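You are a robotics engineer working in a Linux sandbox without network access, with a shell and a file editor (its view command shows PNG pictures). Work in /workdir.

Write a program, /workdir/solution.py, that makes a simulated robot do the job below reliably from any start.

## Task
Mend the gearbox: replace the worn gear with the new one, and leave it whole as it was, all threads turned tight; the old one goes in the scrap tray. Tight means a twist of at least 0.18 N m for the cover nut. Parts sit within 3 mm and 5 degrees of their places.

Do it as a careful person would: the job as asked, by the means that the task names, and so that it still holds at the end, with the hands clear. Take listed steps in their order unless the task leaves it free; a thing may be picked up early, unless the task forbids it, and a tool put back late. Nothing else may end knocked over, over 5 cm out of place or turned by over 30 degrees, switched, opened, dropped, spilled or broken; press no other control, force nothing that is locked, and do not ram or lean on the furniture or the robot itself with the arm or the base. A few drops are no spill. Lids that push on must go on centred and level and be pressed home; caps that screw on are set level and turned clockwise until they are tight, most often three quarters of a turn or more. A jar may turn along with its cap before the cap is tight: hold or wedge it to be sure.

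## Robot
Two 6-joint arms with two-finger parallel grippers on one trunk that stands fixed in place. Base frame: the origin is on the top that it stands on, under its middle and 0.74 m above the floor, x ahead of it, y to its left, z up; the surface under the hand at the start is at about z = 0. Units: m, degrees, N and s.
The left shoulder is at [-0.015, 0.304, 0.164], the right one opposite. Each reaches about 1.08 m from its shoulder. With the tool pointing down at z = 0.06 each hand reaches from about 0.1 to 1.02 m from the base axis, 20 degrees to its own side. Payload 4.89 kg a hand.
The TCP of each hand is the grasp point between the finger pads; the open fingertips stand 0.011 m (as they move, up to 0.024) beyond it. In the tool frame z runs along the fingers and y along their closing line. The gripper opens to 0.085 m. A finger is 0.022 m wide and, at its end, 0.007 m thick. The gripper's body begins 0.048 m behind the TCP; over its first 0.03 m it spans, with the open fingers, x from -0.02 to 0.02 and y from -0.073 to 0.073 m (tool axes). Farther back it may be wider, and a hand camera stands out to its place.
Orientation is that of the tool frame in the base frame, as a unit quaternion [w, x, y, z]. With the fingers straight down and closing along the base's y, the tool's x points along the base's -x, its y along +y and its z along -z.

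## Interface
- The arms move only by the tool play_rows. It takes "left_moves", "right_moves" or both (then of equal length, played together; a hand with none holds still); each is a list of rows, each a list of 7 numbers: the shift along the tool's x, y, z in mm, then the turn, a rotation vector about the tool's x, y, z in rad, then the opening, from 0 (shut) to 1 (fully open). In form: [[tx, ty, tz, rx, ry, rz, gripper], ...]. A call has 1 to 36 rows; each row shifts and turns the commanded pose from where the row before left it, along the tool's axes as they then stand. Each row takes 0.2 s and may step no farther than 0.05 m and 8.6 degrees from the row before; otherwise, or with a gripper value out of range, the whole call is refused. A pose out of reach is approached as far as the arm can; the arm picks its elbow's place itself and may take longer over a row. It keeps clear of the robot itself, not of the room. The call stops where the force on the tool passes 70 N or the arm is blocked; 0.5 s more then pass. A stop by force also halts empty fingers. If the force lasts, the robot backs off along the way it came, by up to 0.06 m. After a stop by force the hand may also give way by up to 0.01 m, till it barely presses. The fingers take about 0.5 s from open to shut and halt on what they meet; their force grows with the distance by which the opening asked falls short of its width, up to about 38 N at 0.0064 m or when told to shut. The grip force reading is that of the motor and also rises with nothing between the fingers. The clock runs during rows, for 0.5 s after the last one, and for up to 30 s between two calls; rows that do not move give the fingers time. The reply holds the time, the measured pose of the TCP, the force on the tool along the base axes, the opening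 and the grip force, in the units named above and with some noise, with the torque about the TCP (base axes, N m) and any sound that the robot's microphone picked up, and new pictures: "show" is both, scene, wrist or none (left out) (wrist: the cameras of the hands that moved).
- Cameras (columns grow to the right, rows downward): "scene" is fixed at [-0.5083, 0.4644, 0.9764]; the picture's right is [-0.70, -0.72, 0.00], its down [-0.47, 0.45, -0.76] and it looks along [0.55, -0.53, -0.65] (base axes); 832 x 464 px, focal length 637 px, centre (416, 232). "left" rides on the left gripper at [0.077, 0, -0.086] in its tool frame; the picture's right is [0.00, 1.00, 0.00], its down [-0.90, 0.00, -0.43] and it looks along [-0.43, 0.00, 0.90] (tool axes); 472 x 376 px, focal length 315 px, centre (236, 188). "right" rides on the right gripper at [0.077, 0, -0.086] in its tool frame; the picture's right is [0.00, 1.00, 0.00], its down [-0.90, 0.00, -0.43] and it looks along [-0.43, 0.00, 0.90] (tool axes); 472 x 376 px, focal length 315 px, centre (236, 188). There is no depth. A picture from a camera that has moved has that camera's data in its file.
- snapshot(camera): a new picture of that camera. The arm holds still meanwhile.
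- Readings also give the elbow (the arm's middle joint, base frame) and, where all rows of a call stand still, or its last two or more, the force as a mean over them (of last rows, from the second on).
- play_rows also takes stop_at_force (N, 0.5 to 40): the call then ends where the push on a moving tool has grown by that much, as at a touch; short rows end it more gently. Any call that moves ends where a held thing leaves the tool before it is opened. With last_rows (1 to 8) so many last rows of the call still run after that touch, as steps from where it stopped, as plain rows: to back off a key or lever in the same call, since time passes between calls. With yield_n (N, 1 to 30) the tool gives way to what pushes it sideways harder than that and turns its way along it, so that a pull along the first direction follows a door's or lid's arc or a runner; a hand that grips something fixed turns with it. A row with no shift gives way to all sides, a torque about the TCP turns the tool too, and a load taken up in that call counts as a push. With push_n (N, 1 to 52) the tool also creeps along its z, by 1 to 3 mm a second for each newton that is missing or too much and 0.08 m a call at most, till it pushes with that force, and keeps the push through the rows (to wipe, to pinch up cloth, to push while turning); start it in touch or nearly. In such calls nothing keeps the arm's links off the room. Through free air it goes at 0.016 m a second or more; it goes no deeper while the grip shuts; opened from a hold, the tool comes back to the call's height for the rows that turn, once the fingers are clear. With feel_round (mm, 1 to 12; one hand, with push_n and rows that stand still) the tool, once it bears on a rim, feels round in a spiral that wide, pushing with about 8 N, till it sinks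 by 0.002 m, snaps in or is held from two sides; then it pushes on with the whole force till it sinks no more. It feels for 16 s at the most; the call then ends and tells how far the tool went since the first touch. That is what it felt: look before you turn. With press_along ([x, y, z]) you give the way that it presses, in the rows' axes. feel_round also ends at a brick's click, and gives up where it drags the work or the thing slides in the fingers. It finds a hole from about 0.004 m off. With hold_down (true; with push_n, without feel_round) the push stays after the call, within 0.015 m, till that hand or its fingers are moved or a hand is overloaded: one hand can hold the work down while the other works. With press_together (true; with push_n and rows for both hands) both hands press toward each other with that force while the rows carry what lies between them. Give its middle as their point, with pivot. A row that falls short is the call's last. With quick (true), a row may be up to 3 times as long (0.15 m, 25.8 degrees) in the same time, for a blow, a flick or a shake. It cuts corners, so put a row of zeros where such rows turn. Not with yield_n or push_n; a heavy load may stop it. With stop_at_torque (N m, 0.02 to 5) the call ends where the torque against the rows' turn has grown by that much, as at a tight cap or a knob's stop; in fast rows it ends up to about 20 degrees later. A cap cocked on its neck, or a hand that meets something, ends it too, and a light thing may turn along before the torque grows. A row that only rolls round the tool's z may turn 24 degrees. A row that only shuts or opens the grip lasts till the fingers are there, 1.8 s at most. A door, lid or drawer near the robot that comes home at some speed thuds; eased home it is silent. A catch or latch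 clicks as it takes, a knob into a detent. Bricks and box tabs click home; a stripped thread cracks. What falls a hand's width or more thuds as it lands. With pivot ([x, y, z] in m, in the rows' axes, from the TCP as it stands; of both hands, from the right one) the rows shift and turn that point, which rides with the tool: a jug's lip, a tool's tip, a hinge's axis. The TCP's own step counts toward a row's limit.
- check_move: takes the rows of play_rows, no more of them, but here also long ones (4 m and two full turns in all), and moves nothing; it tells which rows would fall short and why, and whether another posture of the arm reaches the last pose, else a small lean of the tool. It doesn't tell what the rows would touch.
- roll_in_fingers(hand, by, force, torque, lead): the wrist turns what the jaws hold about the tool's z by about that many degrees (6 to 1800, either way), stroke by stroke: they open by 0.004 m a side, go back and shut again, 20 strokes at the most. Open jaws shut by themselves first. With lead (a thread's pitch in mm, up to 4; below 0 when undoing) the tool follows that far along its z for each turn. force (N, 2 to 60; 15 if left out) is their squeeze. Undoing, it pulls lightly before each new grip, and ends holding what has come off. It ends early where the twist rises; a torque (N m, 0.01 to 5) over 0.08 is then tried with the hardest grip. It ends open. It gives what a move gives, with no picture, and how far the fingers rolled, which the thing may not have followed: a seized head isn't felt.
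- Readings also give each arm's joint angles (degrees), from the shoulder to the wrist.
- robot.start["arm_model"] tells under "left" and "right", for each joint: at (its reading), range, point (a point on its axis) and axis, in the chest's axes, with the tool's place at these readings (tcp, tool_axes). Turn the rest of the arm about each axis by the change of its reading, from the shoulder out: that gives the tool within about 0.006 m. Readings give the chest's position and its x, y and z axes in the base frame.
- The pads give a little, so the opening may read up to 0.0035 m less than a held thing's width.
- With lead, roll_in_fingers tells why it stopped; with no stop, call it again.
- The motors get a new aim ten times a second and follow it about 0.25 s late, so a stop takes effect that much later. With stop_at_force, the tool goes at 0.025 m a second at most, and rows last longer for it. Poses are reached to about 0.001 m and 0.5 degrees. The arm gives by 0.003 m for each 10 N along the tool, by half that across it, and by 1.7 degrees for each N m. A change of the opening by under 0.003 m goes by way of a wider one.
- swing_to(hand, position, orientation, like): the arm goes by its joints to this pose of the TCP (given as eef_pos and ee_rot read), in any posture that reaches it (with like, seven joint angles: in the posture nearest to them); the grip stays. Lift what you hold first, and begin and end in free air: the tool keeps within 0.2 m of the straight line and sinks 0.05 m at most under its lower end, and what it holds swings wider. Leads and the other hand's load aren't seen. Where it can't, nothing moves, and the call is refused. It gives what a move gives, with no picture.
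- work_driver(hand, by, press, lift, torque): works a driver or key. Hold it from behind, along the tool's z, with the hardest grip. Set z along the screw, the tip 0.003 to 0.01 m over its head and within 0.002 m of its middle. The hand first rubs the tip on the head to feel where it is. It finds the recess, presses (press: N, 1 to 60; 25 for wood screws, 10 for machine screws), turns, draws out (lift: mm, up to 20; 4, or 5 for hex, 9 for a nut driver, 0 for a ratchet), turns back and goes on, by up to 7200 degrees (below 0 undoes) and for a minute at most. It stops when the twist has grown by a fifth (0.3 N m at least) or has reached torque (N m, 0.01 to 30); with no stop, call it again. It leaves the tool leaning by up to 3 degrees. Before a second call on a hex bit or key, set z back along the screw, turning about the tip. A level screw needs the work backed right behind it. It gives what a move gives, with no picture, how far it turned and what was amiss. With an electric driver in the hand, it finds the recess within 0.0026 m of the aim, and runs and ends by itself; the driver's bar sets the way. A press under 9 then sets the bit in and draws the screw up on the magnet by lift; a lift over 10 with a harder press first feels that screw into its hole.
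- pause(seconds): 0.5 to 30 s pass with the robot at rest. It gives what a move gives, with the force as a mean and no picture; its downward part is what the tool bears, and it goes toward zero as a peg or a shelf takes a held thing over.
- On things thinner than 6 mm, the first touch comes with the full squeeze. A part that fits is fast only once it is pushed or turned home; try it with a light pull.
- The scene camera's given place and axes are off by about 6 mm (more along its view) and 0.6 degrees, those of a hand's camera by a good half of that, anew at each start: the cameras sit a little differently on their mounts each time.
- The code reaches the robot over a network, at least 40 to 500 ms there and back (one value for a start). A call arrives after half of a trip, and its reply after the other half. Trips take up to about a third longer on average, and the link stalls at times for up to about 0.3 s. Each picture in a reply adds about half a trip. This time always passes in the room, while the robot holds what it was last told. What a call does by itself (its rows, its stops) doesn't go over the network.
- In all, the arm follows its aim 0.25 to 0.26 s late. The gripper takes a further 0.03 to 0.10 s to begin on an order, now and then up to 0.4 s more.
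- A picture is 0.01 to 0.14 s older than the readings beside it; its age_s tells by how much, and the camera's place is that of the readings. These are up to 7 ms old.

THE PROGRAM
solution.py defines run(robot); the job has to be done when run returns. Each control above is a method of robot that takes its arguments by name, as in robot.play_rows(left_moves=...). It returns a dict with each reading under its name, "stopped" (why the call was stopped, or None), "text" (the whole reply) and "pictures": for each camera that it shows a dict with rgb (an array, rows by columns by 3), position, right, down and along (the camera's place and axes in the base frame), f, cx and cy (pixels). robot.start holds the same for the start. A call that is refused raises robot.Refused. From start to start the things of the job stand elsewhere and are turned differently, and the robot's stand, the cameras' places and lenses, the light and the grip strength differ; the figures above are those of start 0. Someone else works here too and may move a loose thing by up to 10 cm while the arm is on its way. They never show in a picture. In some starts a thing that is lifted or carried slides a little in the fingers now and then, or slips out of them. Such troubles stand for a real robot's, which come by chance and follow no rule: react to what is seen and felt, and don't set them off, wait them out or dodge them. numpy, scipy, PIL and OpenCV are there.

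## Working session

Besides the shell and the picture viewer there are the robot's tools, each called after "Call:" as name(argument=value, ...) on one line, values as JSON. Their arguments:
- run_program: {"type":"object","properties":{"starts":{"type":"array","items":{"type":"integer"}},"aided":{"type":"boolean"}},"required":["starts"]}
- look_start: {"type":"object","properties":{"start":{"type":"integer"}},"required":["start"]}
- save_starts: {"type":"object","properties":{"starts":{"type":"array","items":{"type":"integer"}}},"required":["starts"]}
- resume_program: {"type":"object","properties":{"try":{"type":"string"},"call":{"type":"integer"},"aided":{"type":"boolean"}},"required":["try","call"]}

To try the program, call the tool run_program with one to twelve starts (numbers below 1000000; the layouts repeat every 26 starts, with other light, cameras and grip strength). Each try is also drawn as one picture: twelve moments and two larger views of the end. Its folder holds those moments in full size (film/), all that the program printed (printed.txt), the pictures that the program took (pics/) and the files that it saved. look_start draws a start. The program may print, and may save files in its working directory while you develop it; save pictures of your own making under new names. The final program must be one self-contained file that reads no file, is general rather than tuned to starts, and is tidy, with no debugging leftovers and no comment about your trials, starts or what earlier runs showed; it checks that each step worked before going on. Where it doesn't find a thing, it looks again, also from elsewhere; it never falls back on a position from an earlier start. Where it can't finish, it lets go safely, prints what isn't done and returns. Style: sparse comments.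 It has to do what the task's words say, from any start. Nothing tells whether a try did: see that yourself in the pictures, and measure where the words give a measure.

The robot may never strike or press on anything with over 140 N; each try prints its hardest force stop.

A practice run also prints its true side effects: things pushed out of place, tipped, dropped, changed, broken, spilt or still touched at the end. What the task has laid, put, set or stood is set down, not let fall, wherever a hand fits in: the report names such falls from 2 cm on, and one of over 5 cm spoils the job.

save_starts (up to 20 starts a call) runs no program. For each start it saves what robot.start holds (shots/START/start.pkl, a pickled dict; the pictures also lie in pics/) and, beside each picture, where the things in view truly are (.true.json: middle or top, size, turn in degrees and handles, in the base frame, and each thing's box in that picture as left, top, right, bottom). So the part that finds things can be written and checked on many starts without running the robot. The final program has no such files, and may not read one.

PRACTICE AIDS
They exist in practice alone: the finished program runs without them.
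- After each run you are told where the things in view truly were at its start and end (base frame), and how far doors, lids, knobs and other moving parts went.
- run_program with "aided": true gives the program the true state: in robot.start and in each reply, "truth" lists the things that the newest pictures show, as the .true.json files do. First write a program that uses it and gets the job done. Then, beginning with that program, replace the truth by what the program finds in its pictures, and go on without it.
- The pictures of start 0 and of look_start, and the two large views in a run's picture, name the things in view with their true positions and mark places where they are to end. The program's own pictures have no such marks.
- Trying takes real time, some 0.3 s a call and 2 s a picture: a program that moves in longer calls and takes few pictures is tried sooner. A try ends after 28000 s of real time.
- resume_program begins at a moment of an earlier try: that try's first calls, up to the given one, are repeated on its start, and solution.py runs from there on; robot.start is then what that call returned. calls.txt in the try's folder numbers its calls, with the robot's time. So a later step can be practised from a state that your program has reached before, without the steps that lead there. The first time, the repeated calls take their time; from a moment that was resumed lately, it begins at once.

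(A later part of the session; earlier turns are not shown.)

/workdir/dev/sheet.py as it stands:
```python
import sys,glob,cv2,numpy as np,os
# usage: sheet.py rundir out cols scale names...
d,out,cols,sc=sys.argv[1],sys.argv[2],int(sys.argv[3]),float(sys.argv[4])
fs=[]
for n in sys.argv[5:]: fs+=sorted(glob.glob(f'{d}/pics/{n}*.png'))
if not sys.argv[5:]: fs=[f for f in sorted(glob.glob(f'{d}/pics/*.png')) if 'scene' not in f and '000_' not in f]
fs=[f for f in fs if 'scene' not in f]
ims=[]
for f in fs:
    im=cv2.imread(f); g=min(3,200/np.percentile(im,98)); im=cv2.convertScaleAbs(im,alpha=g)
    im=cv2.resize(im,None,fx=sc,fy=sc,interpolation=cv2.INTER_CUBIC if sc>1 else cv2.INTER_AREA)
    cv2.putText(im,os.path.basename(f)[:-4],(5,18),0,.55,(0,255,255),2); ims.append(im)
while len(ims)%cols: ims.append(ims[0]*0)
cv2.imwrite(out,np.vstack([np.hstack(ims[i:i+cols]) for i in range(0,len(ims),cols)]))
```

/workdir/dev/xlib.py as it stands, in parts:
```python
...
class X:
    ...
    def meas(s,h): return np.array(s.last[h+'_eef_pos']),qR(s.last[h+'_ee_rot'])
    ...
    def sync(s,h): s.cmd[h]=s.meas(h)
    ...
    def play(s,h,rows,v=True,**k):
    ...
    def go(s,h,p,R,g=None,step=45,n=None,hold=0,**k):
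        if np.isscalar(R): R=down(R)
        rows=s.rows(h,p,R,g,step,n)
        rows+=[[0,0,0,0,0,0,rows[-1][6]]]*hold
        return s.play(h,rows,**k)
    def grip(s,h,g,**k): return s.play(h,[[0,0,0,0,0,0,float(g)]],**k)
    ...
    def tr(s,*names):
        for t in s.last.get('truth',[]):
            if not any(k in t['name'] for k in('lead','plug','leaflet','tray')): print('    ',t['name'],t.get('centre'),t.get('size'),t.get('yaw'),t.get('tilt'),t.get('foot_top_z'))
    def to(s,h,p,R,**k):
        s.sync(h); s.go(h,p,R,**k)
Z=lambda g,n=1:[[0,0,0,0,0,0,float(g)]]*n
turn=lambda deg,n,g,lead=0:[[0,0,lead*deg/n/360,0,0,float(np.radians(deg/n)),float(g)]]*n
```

View /workdir/dev/a.png

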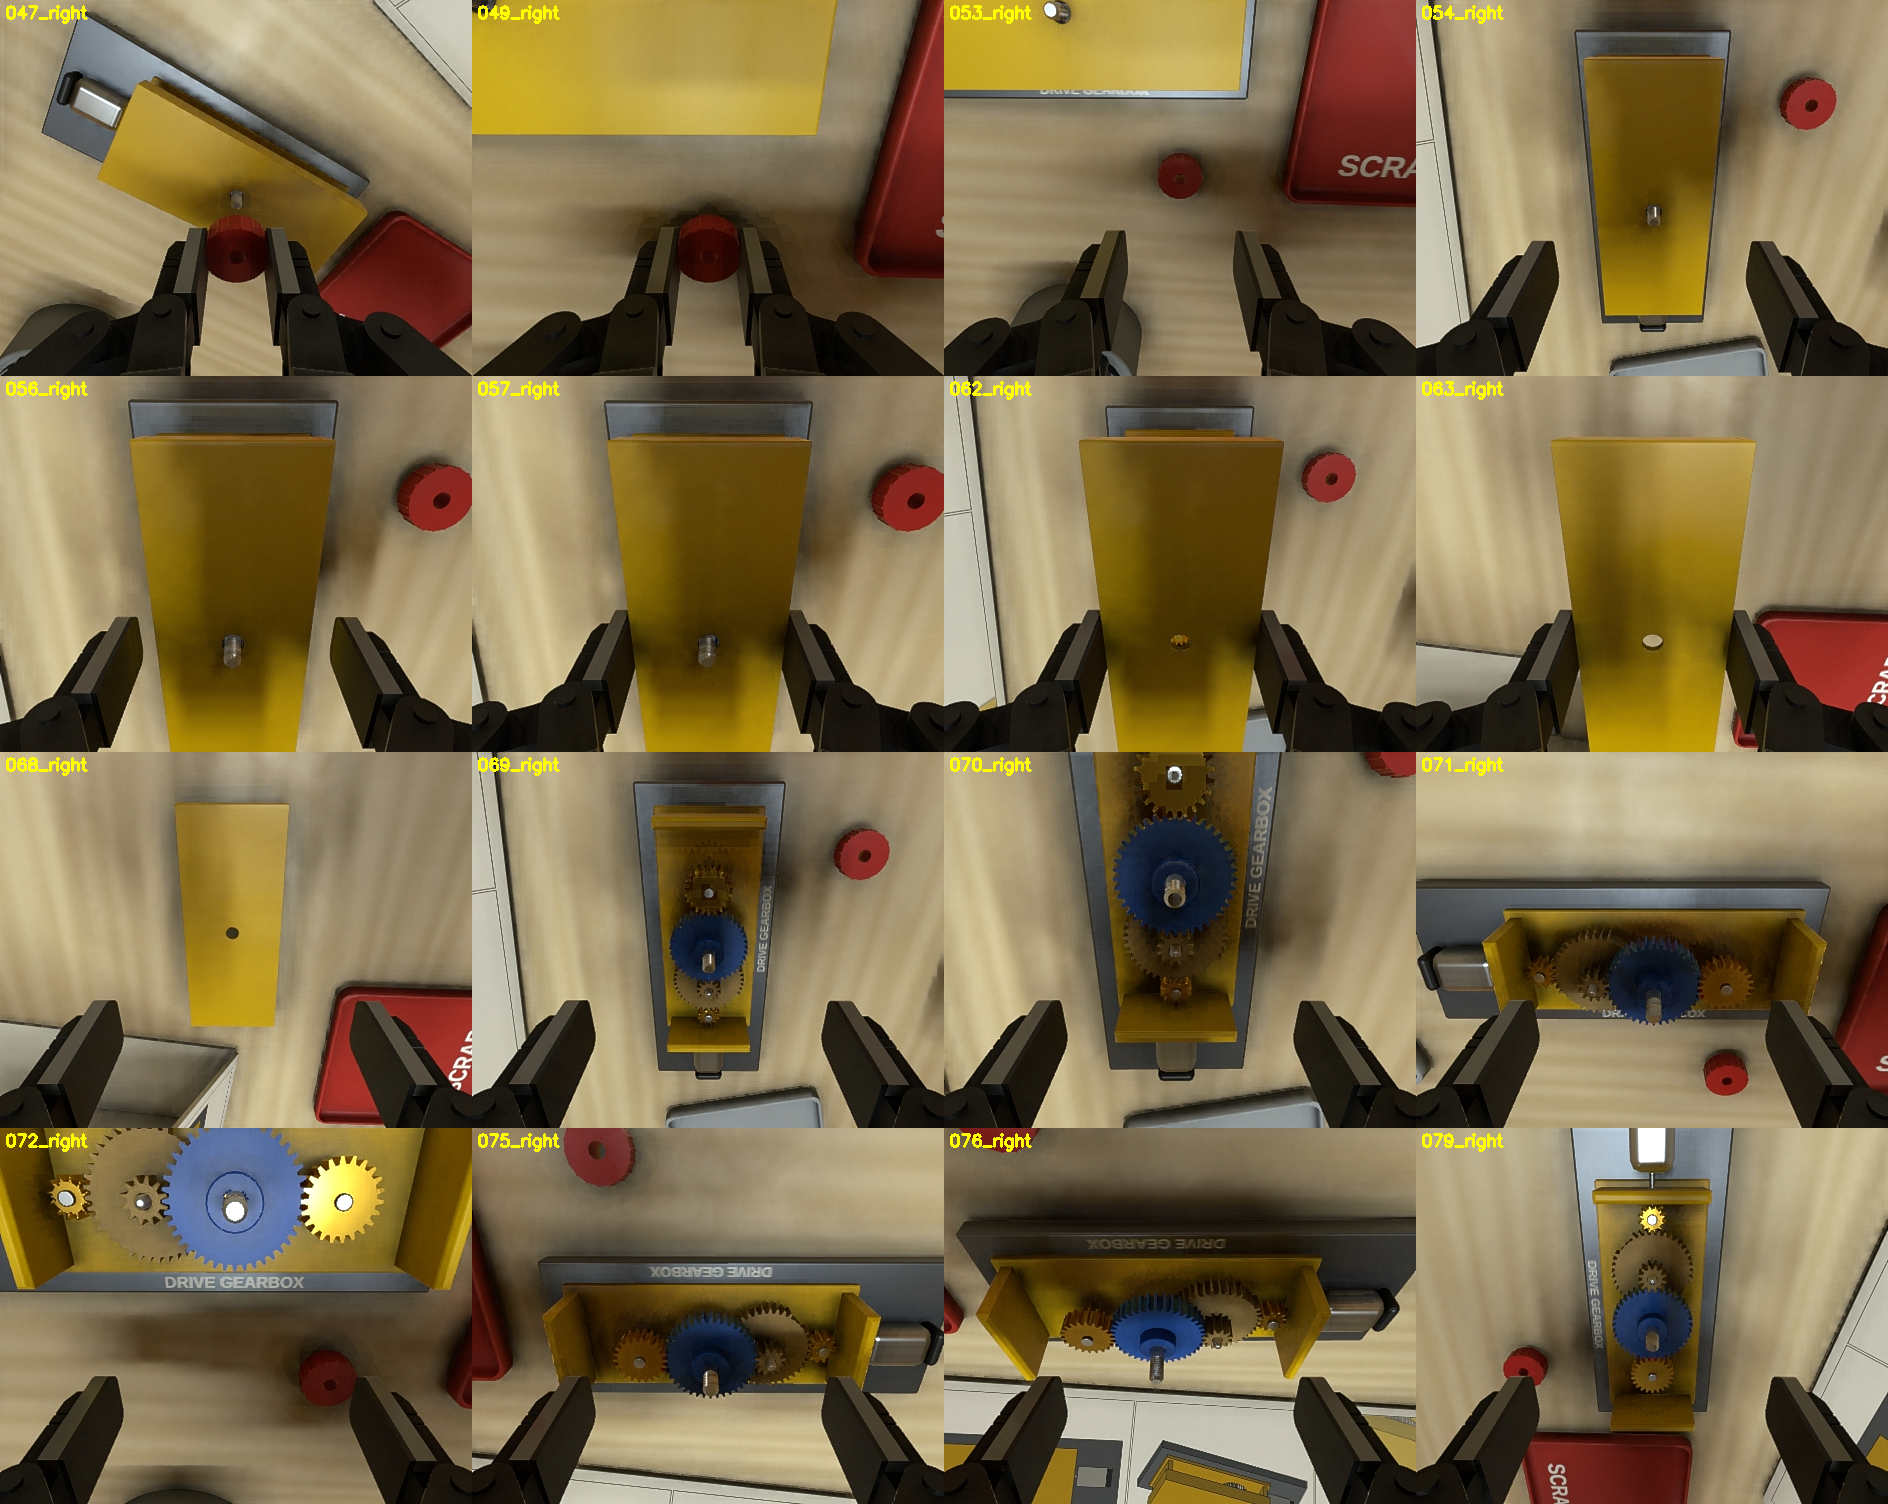

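```bash
cd /workdir; python3 - <<'E'
import cv2,numpy as np
d='runs/007_start20/pics/'
a=cv2.imread(d+'072_right.png')[0:180]; b=cv2.imread(d+'076_right.png')[80:290]
o=[cv2.resize(cv2.convertScaleAbs(x,alpha=g),None,fx=4,fy=4,interpolation=cv2.INTER_CUBIC) for x,g in((a,1.2),(b,2.5))]
cv2.imwrite('dev/a.png',np.vstack(o))
E
cat runs/007_start20/pics/072_right.json; tail -3 runs/007_start20/calls.txt
```

```text
{"position": [0.2338, -0.0351, 0.1371], "right": [0.002, -1.0, 0.0049], "down": [-0.9026, 0.0003, 0.4304], "along": [-0.4304, -0.0052, -0.9026], "f": 314.7, "cx": 236.0, "cy": 188.0, "age_s": 0.034}59 156.9 s play_rows
60 160.4 s play_rows
61 163.7 s play_rows
```

View /workdir/dev/a.png

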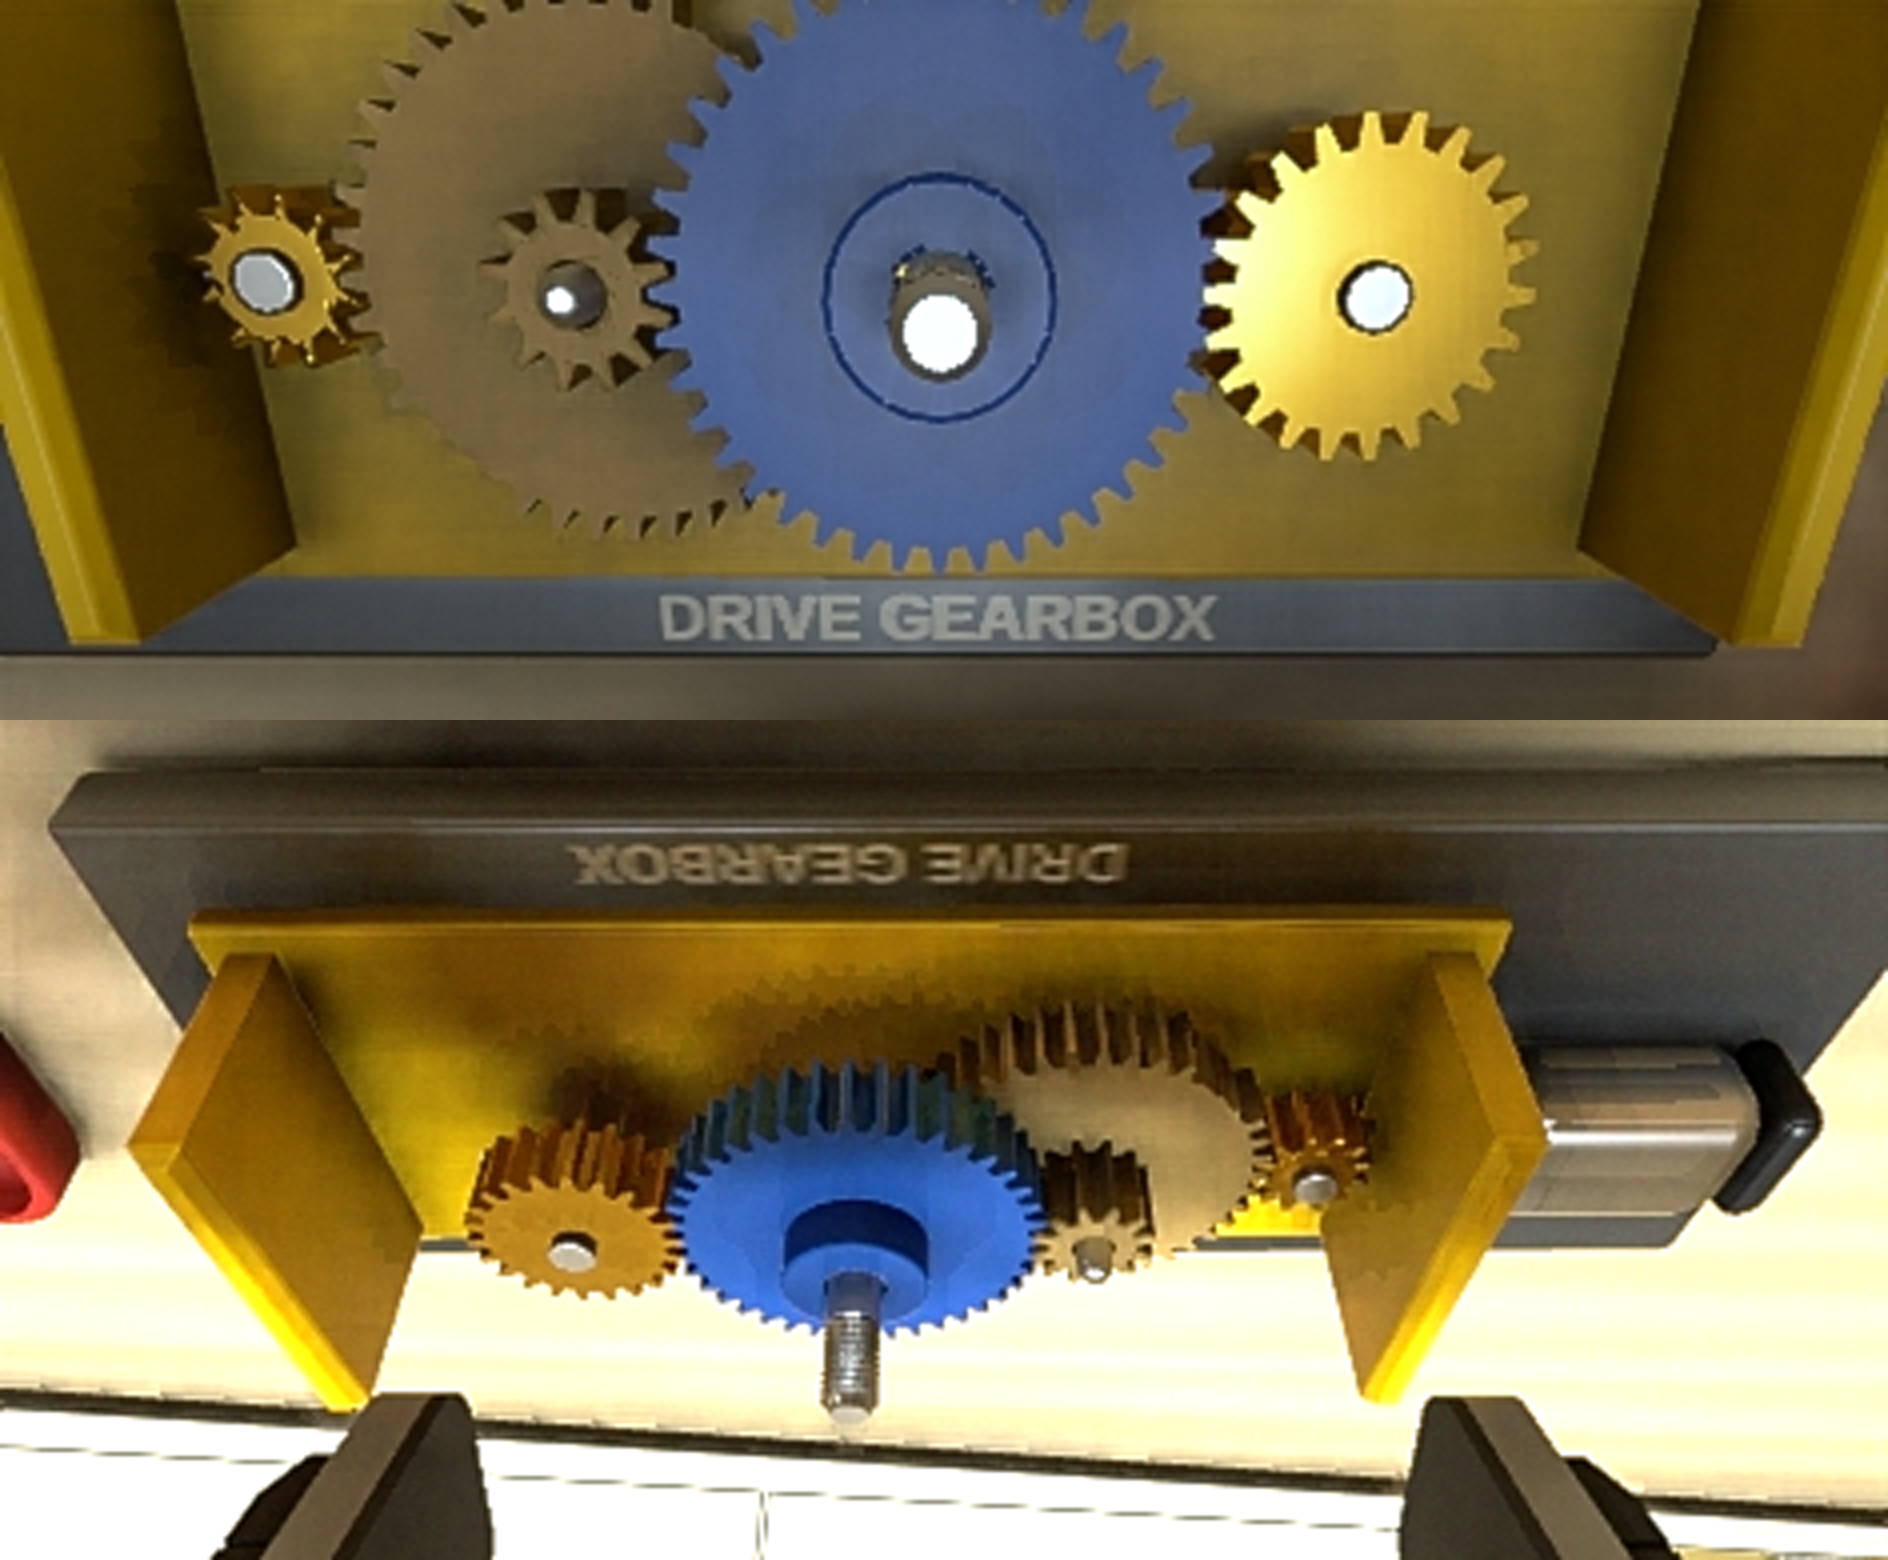

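```bash
cd /workdir; cat > dev/e5.py <<'E'
def run(robot):
    x=X(robot); h='right'
    c=np.array([.223,-.036,0])
    x.to(h,c+[0,0,.06],270,g=.7,v=False)
    x.to(h,c+[0,0,.06],270,show='wrist')
    for i in range(6): x.play(h,[[.4,0,0,0,0,0,.7]],show='wrist'); print(x.last['right_joint angles'])
    for i in range(6): x.play(h,[[0,.4,0,0,0,0,.7]],show='wrist'); print(x.last['right_joint angles'])
    x.to(h,c+[0,0,.05],270,show='wrist')
    x.grip(h,.44,show='wrist')
    p,R=x.meas(h); x.sync(h)
    for dz in (.004,.012,.035): x.go(h,p+[0,0,dz],R,hold=3,show='wrist' if dz>.03 else 'none')
    x.tr()
    for rot in (0,4.5):
        print('back with',rot)
        R2=R@Rot.from_rotvec([0,0,np.radians(rot)]).as_matrix()
        x.go(h,p+[0,0,.033],R2)
        x.go(h,p+[0,0,-.003],R2,step=1.5,stop_at_force=6,show='wrist')
        x.play(h,Z(.44,3))
        if rot:
            for k in range(4):
                x.play(h,turn(2,1,.44)+Z(.44,2),push_n=4)
        x.tr()
        x.to(h,p+[0,0,.035],R2)
    x.to(h,[.14,.04,.085],360)
    x.to(h,[.14,.04,.03],360,show='wrist')
    x.to(h,[.14,.04,.015],360,step=1.5,stop_at_force=4)
    x.grip(h,.7)
    x.to(h,[.14,.04,.085],360,show='wrist')
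    x.to(h,c+[0,.026,.085],270,show='wrist')
    x.to(h,c+[0,.026,.041],270,show='wrist')
    x.grip(h,.44,show='wrist')
    p,R=x.meas(h); x.sync(h)
    for dz in (.004,.012,.035): x.go(h,p+[0,0,dz],R,hold=3,show='wrist' if dz>.03 else 'none')
E
cat dev/xlib.py dev/e5.py > solution.py
```

```text
(no output)
```

Call:
resume_program(try="007_start20", call=61, aided=true)

```text
start 20: the program ran to its end; ended at 248 s after 43 calls; force stops 0; side effects: gear worn is still touched; picture: runs/008_start20/film.png
truly, at the start (base frame, m): gearbox housing middle [0.224, -0.017, 0.029], turned -90.0 degrees; new gear middle [0.09, 0.208, 0.009], turned 118.0 degrees; gearbox cover middle [0.224, -0.035, 0.04], turned -90.0 degrees; cover nut middle [0.224, -0.035, 0.054], turned -90.0 degrees; scrap tray top [0.187, -0.21, 0.004], turned -92.0 degrees; gearbox leaflet middle [0.444, -0.025, 0.133], turned -99.0 degrees; red jack plug middle [0.538, -0.431, 0.006], turned -90.0 degrees; green jack plug middle [0.538, -0.459, 0.006], turned -90.0 degrees; white jack plug middle [0.538, 0.411, 0.006], turned -90.0 degrees; yellow jack plug middle [0.538, 0.441, 0.006], turned -90.0 degrees; red patch lead middle [0.385, -0.43, 0.003]; white patch lead middle [0.385, 0.41, 0.003]; blue jack plug middle [0.538, 0.471, 0.006], turned -90.0 degrees; green patch lead middle [0.385, -0.46, 0.003]; yellow patch lead middle [0.385, 0.44, 0.003]; blue patch lead middle [0.385, 0.47, 0.003]
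truly, at the end (base frame, m): gearbox housing middle [0.223, -0.018, 0.029], turned -90.0 degrees; new gear middle [0.09, 0.208, 0.009], turned 118.0 degrees; idler gear middle [0.141, 0.022, 0.007], turned 0.0 degrees; gearbox cover middle [0.321, -0.321, 0.008], turned -90.0 degrees; cover nut middle [0.142, -0.081, 0.007], turned 112.0 degrees; worn gear middle [0.221, -0.009, 0.063], turned -88.0 degrees; scrap tray top [0.187, -0.21, 0.004], turned -92.0 degrees; spares tray middle [0.184, 0.183, 0.006], turned -77.0 degrees; gearbox leaflet middle [0.444, -0.025, 0.133], turned -99.0 degrees; scrap tray middle [0.187, -0.21, 0.006], turned -92.0 degrees; white jack plug middle [0.538, 0.411, 0.006], turned -90.0 degrees; yellow jack plug middle [0.538, 0.441, 0.006], turned -90.0 degrees; white patch lead middle [0.385, 0.41, 0.003]; blue jack plug middle [0.538, 0.471, 0.006], turned -90.0 degrees; yellow patch lead middle [0.385, 0.44, 0.003]; blue patch lead middle [0.385, 0.47, 0.003]
 6.7 
 r 209.5 [222.7 -35.3  49.5] e [-0.2  0.5  2.2] az-94.5 [ 0.2 -0.1] F [3.5, 0.6, 1.5] T 0.02 w 0.0397 6.7 
 r 211.1 [222.6 -35.2  48.6] e [0. 0. 0.] az-96.5 [ 0.1 -0.1] F [4.2, -0.8, 2.9] T 0.01 w 0.0397 6.5 
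 r 212.8 [222.7 -35.2  48.6] e [0. 0. 0.] az-98.3 [-0.  -0.2] F [3.5, -0.1, 3.4] T 0.0 w 0.0397 5.5 
 r 214.5 [222.7 -35.4  48.2] e [0. 0. 0.] az-100.4 [ 0.2 -0. ] F [2.0, -1.0, 3.1] T 0.03 w 0.0397 5.8 
 r 216.2 [222.6 -35.2  48. ] e [0. 0. 0.] az-102.3 [ 0.4 -0.1] F [3.1, -0.1, 2.4] T -0.01 w 0.0397 6.0 
     gearbox housing [0.223, -0.018, 0.029] [0.196, 0.076, 0.057] -90.0 0 [0.0, 0.057]
     new gear [0.09, 0.208, 0.009] [0.04, 0.04, 0.018] 118.0 0 [0.0, 0.018]
     idler gear [0.223, -0.036, 0.035] [0.04, 0.04, 0.014] -102.0 0 [0.028, 0.042]
     gearbox cover [0.321, -0.321, 0.008] [0.138, 0.056, 0.015] -90.0 0 [0.0, 0.015]
     cover nut [0.142, -0.081, 0.007] [0.026, 0.026, 0.014] 112.0 0 [0.0, 0.014]
     worn gear [0.223, -0.01, 0.028] [0.04, 0.04, 0.018] -90.0 0 [0.019, 0.037]
 r 217.4 [221.6 -37.2  85.4] e [-1.3 -1.4  0.1] az-94.9 [0.  0.2] F [-0.4, 0.2, -0.5] T -0.01 w 0.0397 6.2 
 r 221.4 [140.8  41.1  83.4] e [ 0.8  1.1 -1.6] az0.1 [-0.1 -0.2] F [-0.3, -0.7, 0.1] T 0.03 w 0.0368 0.0 
 r 222.7 [140.7  41.1  83. ] e [0. 0. 0.] az0.1 [-0.1 -0.2] F [0.3, -0.9, 0.5] T -0.02 w 0.0363 0.0 stopped in row 1 (right hand): the held thing left the tool; the commanded pose is now the measured one
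 r 232.3 [140.4  41.3  36.6] e [0. 0. 0.] az0.1 [-0.1 -0.3] F [-0.4, 0.9, 0.4] T 0.0 w 0.0369 0.0 stopped in row 3 (right hand): the force on the tool changed by as much as was asked; the commanded pose now l
 r 233.8 [140.4  41.3  36.6] e [0. 0. 0.] az0.1 [-0.1 -0.2] F [-0.3, 0.3, -0.3] T 0.01 w 0.0595 0.1 
 r 235.2 [138.8  39.1  86.1] e [-1.2 -0.9  1.1] az0.1 [0. 0.] F [0.1, 0.1, -0.9] T -0.02 w 0.0595 0.0 
 r 238.8 [225.  -10.1  83.5] e [ 2.  -0.1 -1.5] az-90.0 [ 0.1 -0.1] F [0.3, -0.6, -0.3] T 0.02 w 0.0595 0.0 
 r 240.2 [220.4 -11.   40.1] e [-2.6 -1.  -0.9] az-90.0 [-0.1 -0.1] F [-0.3, 0.3, 0.3] T 0.02 w 0.0595 0.1 
 r 241.9 [222.  -10.6  41.2] e [-1.  -0.6  0.2] az-90.2 [0.2 0.1] F [4.6, -1.0, -0.1] T -0.03 w 0.0394 5.9 
 r 244.0 [221.9 -10.3  44.3] e [-0.1  0.3 -0.9] az-90.2 [ 0.3 -0. ] F [2.3, 0.4, -1.1] T 0.03 w 0.0394 5.3 
 r 246.0 [222.2 -10.2  53.1] e [ 0.2  0.4 -0.1] az-90.2 [ 0.2 -0. ] F [2.3, -1.8, -0.4] T -0.02 w 0.0394 4.9 
 r 247.9 [220.8  -9.   76. ] e [-1.2  1.6 -0.2] az-90.0 [ 0.1 -0.1] F [-0.1, 0.1, -0.1] T -0.01 w 0.0394 5.3
```

```bash
cd /workdir; d=$(ls -d runs/* | tail -1); echo $d; cut -c1-170 $d/printed.txt | grep -v 'housing\|new gear\|cover'; ls $d/pics | grep png | tr '\n' ' '
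```

```text
runs/008_start20
 r 164.1 [223.4 -35.8  60.4] e [0.4 0.2 0.4] az-90.2 [-0.4 -0.1] F [0.0, 0.4, 0.2] T -0.01 w 0.0591 0.1 
 r 165.6 [223.4 -35.9  59.3] e [ 0.4  0.5 -0.7] az-90.1 [-0.2 -0.1] F [0.3, -0.9, -1.0] T 0.0 w 0.0591 0.1 
[48.1, 3.8, 0.0, 133.1, 136.6, 89.8, -41.8]
 r 167.1 [223.5 -35.9  59.4] e [ 0.5  0.9 -0.6] az-90.1 [-0.2 -0.1] F [0.4, -0.2, -0.2] T -0.02 w 0.0591 0.1 
[48.1, 3.8, 0.0, 133.1, 136.6, 89.8, -41.8]
 r 168.7 [222.4 -36.9  59.4] e [-0.6  0.3 -0.6] az-90.1 [-0.2 -0.1] F [-0.6, 0.3, -0.5] T -0.02 w 0.0591 0.1 
[48.1, 3.6, 0.0, 133.3, 136.6, 89.8, -41.8]
 r 170.2 [222.6 -36.9  60.4] e [-0.4  0.7  0.4] az-90.1 [-0.2 -0.1] F [0.2, 0.3, -0.3] T 0.0 w 0.0591 0.1 
[48.1, 3.5, 0.0, 133.2, 136.4, 89.8, -41.8]
 r 171.8 [222.6 -36.9  60.3] e [-0.4  1.1  0.3] az-90.1 [-0.2 -0.1] F [0.0, -0.4, 0.7] T 0.01 w 0.0591 0.0 
[48.1, 3.5, 0.0, 133.2, 136.4, 89.8, -41.8]
 r 173.3 [222.5 -37.9  60.4] e [-0.5  0.5  0.4] az-90.1 [-0.2 -0.1] F [0.0, -0.2, 0.2] T 0.01 w 0.0591 0.1 
[48.0, 3.4, 0.0, 133.3, 136.5, 89.8, -41.9]
 r 174.8 [222.4 -37.9  59.1] e [-0.2  0.5 -0.9] az-90.1 [-0.2 -0.1] F [-0.6, -0.1, 0.3] T 0.02 w 0.0591 0.1 
[48.0, 3.5, 0.0, 133.4, 136.6, 89.8, -41.9]
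 r 176.3 [221.3 -38.   59.3] e [-0.9  0.4 -0.7] az-90.1 [-0.2 -0.1] F [0.0, -0.1, -0.1] T 0.0 w 0.0591 0.1 
[48.1, 3.5, 0.0, 133.5, 136.7, 89.8, -41.8]
 r 177.9 [221.6 -38.9  59.3] e [-0.2 -0.5 -0.7] az-90.1 [-0.2 -0.1] F [0.4, 0.6, -0.6] T -0.02 w 0.0591 0.0 
[48.0, 3.4, 0.0, 133.6, 136.7, 89.8, -41.9]
 r 179.4 [220.4 -38.9  59.3] e [-1.  -0.5 -0.7] az-90.1 [-0.2 -0.1] F [-0.2, 0.4, 0.3] T 0.01 w 0.0591 0.0 
[48.1, 3.3, 0.0, 133.7, 136.7, 89.8, -41.8]
 r 180.9 [220.4 -38.9  59.2] e [-0.6 -0.5 -0.8] az-90.1 [-0.2 -0.1] F [-0.5, -0.1, -0.2] T -0.01 w 0.0591 0.1 
[48.1, 3.3, 0.0, 133.7, 136.7, 89.8, -41.8]
 r 182.5 [220.5 -38.9  59.3] e [-0.1 -0.5 -0.7] az-90.1 [-0.2 -0.1] F [-0.2, 0.4, 0.6] T 0.0 w 0.0591 0.1 
[48.1, 3.3, 0.0, 133.7, 136.7, 89.8, -41.8]
 r 184.1 [223.3 -35.6  50.6] e [0.3 0.4 0.6] az-90.1 [-0.4 -0.1] F [-0.8, -0.1, 0.0] T 0.01 w 0.0591 0.0 
 r 185.8 [222.9 -35.8  50.3] e [-0.1  0.2  0.3] az-90.2 [ 0.2 -0.1] F [0.3, -0.4, 0.5] T 0.03 w 0.0397 6.6 
 r 188.1 [222.7 -35.7  54.3] e [-0.2  0.1  0. ] az-90.2 [ 0.2 -0.1] F [-0.3, -0.1, 0.1] T -0.02 w 0.0397 6.5 
 r 190.1 [223.  -35.3  62.9] e [0.1 0.5 0.6] az-90.2 [ 0.2 -0.1] F [-0.3, -0.4, 0.0] T -0.01 w 0.0397 6.5 
 r 192.0 [224.  -35.4  86.7] e [1.1 0.4 1.4] az-90.2 [ 0.2 -0.1] F [0.3, -0.5, 0.9] T -0.05 w 0.0397 5.9 
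     idler gear [0.224, -0.035, 0.071] [0.04, 0.04, 0.014] -90.0 1 [0.064, 0.079]
back with 0
 r 193.5 [224.  -35.2  84.6] e [1.1 0.6 1.3] az-90.2 [ 0.2 -0.1] F [0.6, 0.3, -1.7] T 0.04 w 0.0397 6.5 
 r 197.3 [223. -35.  68.] e [0. 0. 0.] az-90.2 [ 0.2 -0.1] F [-0.1, -0.2, 0.5] T 0.0 w 0.0397 6.5 stopped in row 14 (right hand): the force on the tool changed by as much
 r 199.1 [223.  -34.9  68.2] e [0.  0.1 0.2] az-90.2 [ 0.2 -0.1] F [0.6, -0.4, -0.5] T -0.01 w 0.0397 6.1 
     idler gear [0.223, -0.035, 0.054] [0.04, 0.04, 0.014] -90.0 1 [0.047, 0.062]
 r 200.4 [222.5 -35.1  85.3] e [-0.4  0.7  0. ] az-90.2 [ 0.2 -0. ] F [0.6, 0.0, 0.0] T -0.01 w 0.0397 6.1 
back with 4.5
 r 201.6 [223.  -34.9  83.5] e [0.1 0.9 0.2] az-94.5 [ 0.2 -0.2] F [-0.2, 0.3, 0.8] T -0.03 w 0.0397 6.2 
 r 207.7 [222.7 -35.3  49.6] e [-0.2  0.5  2.3] az-94.5 [ 0.2 -0.1] F [3.6, -0.5, 1.1] T 0.01 w 0.0397 6.7 
 r 209.5 [222.7 -35.3  49.5] e [-0.2  0.5  2.2] az-94.5 [ 0.2 -0.1] F [3.5, 0.6, 1.5] T 0.02 w 0.0397 6.7 
 r 211.1 [222.6 -35.2  48.6] e [0. 0. 0.] az-96.5 [ 0.1 -0.1] F [4.2, -0.8, 2.9] T 0.01 w 0.0397 6.5 
 r 212.8 [222.7 -35.2  48.6] e [0. 0. 0.] az-98.3 [-0.  -0.2] F [3.5, -0.1, 3.4] T 0.0 w 0.0397 5.5 
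 r 214.5 [222.7 -35.4  48.2] e [0. 0. 0.] az-100.4 [ 0.2 -0. ] F [2.0, -1.0, 3.1] T 0.03 w 0.0397 5.8 
 r 216.2 [222.6 -35.2  48. ] e [0. 0. 0.] az-102.3 [ 0.4 -0.1] F [3.1, -0.1, 2.4] T -0.01 w 0.0397 6.0 
     idler gear [0.223, -0.036, 0.035] [0.04, 0.04, 0.014] -102.0 0 [0.028, 0.042]
     worn gear [0.223, -0.01, 0.028] [0.04, 0.04, 0.018] -90.0 0 [0.019, 0.037]
 r 217.4 [221.6 -37.2  85.4] e [-1.3 -1.4  0.1] az-94.9 [0.  0.2] F [-0.4, 0.2, -0.5] T -0.01 w 0.0397 6.2 
 r 221.4 [140.8  41.1  83.4] e [ 0.8  1.1 -1.6] az0.1 [-0.1 -0.2] F [-0.3, -0.7, 0.1] T 0.03 w 0.0368 0.0 
 r 222.7 [140.7  41.1  83. ] e [0. 0. 0.] az0.1 [-0.1 -0.2] F [0.3, -0.9, 0.5] T -0.02 w 0.0363 0.0 stopped in row 1 (right hand): the held thing left the tool; the comma
 r 232.3 [140.4  41.3  36.6] e [0. 0. 0.] az0.1 [-0.1 -0.3] F [-0.4, 0.9, 0.4] T 0.0 w 0.0369 0.0 stopped in row 3 (right hand): the force on the tool changed by as much 
 r 233.8 [140.4  41.3  36.6] e [0. 0. 0.] az0.1 [-0.1 -0.2] F [-0.3, 0.3, -0.3] T 0.01 w 0.0595 0.1 
 r 235.2 [138.8  39.1  86.1] e [-1.2 -0.9  1.1] az0.1 [0. 0.] F [0.1, 0.1, -0.9] T -0.02 w 0.0595 0.0 
 r 238.8 [225.  -10.1  83.5] e [ 2.  -0.1 -1.5] az-90.0 [ 0.1 -0.1] F [0.3, -0.6, -0.3] T 0.02 w 0.0595 0.0 
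 r 240.2 [220.4 -11.   40.1] e [-2.6 -1.  -0.9] az-90.0 [-0.1 -0.1] F [-0.3, 0.3, 0.3] T 0.02 w 0.0595 0.1 
 r 241.9 [222.  -10.6  41.2] e [-1.  -0.6  0.2] az-90.2 [0.2 0.1] F [4.6, -1.0, -0.1] T -0.03 w 0.0394 5.9 
 r 244.0 [221.9 -10.3  44.3] e [-0.1  0.3 -0.9] az-90.2 [ 0.3 -0. ] F [2.3, 0.4, -1.1] T 0.03 w 0.0394 5.3 
 r 246.0 [222.2 -10.2  53.1] e [ 0.2  0.4 -0.1] az-90.2 [ 0.2 -0. ] F [2.3, -1.8, -0.4] T -0.02 w 0.0394 4.9 
 r 247.9 [220.8  -9.   76. ] e [-1.2  1.6 -0.2] az-90.0 [ 0.1 -0.1] F [-0.1, 0.1, -0.1] T -0.01 w 0.0394 5.3 
087_right.png 088_right.png 089_right.png 091_right.png 092_right.png 093_right.png 094_right.png 095_right.png 096_right.png 097_right.png 099_right.png 100_right.png 101_right.png 102_right.png 103_right.png 107_right.png 109_right.png 114_right.png 123_right.png 128_right.png 130_right.png 131_right.png 132_right.png 135_right.png 
```

```bash
cd /workdir; python3 - <<'E'
import cv2,numpy as np,json
d='runs/008_start20/pics/'
ns='088 089 091 092 093 094 095 096 097 099 100 101 102'.split()
g=lambda n:cv2.cvtColor(cv2.imread(d+n+'_right.png'),cv2.COLOR_BGR2GRAY).astype(np.float32)
ref=g(ns[0])[190:270,190:280]
j0=json.load(open(d+ns[0]+'_right.json'))
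P=np.array([.223,-.036,.036])
def pr(j):
    v=P-np.array(j['position']); return np.array([v@j['right'],v@j['down']])/(v@j['along'])*j['f']
for n in ns:
    W=np.float32([[1,0,190],[0,1,190]])
    cc,W=cv2.findTransformECC(ref,g(n),W,cv2.MOTION_TRANSLATION,(3,100,1e-6),None,5)
    j=json.load(open(d+n+'_right.json'))
    print(n,np.round(W[:,2]-190,2),np.round(pr(j)-pr(j0),2),j['position'],j['along'])
E
python3 dev/sheet.py runs/008_start20 dev/a.png 4 1 103 107 109 123 128 130 132 135
```

```text
088 [-0.04 -0.06] [0. 0.] [0.224, -0.1118, 0.1456] [-0.0041, 0.4289, -0.9033]
089 [ 0. -0.] [ 0.03 -0.03] [0.224, -0.1118, 0.1456] [-0.004, 0.429, -0.9033]
091 [-2.41  2.13] [-2.37  2.66] [0.223, -0.1129, 0.1453] [-0.004, 0.4288, -0.9034]
092 [-2.36  0.54] [-2.38  1.26] [0.223, -0.113, 0.1464] [-0.0039, 0.429, -0.9033]
093 [-2.38  0.62] [-2.2   1.33] [0.2231, -0.113, 0.1464] [-0.0041, 0.4288, -0.9034]
094 [-2.38  2.75] [-1.45  3.26] [0.2234, -0.1139, 0.1462] [-0.0041, 0.4291, -0.9032]
095 [-2.54  4.46] [-2.4   4.68] [0.223, -0.1139, 0.1453] [-0.0041, 0.4287, -0.9035]
096 [-5.19  4.64] [-3.98  4.59] [0.2223, -0.1138, 0.1452] [-0.0039, 0.4288, -0.9034]
097 [-4.86  6.75] [-4.23  6.82] [0.2222, -0.1149, 0.1451] [-0.0038, 0.429, -0.9032]
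099 [-7.52  6.91] [-7.09  6.54] [0.221, -0.1147, 0.1451] [-0.0039, 0.4287, -0.9034]
100 [-7.47  6.92] [-7.14  6.54] [0.221, -0.1147, 0.1451] [-0.0041, 0.4287, -0.9034]
101 [-7.45  7.07] [-7.14  6.54] [0.221, -0.1147, 0.1451] [-0.0041, 0.4288, -0.9034]
102 [-0.68 14.82] [-0.43 12.37] [0.2238, -0.1113, 0.1367] [-0.0045, 0.428, -0.9038]
```

View /workdir/dev/a.png

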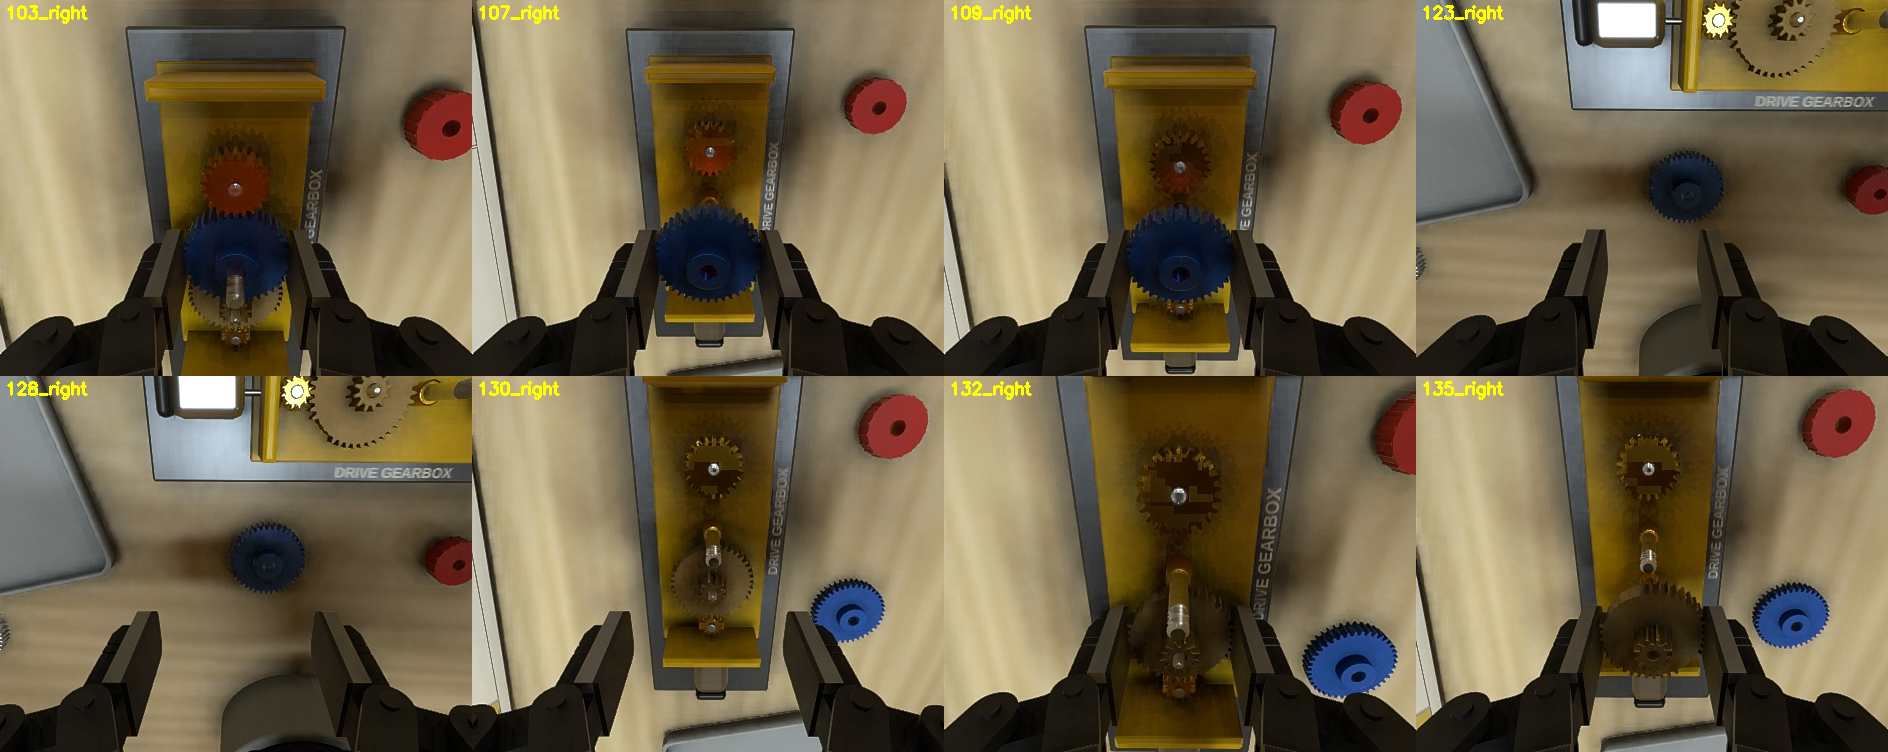

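```bash
cd /workdir; python3 - <<'E'
import pickle,cv2,numpy as np
xs=np.arange(.8,-.6,-.004); ys=np.arange(.95,-.75,-.004)
X,Y=np.meshgrid(xs,ys,indexing='ij'); P=np.stack([X,Y,0*X],-1)
ims=[]
for s in [0,1,2,3,5,6,7,9,10,11,12,13,14,15,16,18,20,21,22,24]:
    c=pickle.load(open(f'shots/{s}/start.pkl','rb'))['pictures']['scene']
    v=P-c['position']; z=v@c['along']
    u=v@c['right']/z*c['f']+c['cx']; w=v@c['down']/z*c['f']+c['cy']
    im=cv2.remap(c['rgb'],u.astype('f4'),w.astype('f4'),1)
    im=cv2.convertScaleAbs(im,alpha=1.3)
    for x in np.arange(-.4,.81,.2):
        for y in np.arange(-.6,.91,.2): cv2.circle(im,(int((.95-y)/.004),int((.8-x)/.004)),2,(0,255,0) if abs(x)+abs(y)>.01 else (255,0,255),-1)
    cv2.putText(im,str(s),(5,25),0,.9,(255,255,0),2); ims.append(im)
cv2.imwrite('dev/a.png',np.vstack([np.hstack(ims[i:i+5]) for i in range(0,20,5)])[...,::-1])
E
```

```text
(no output)
```

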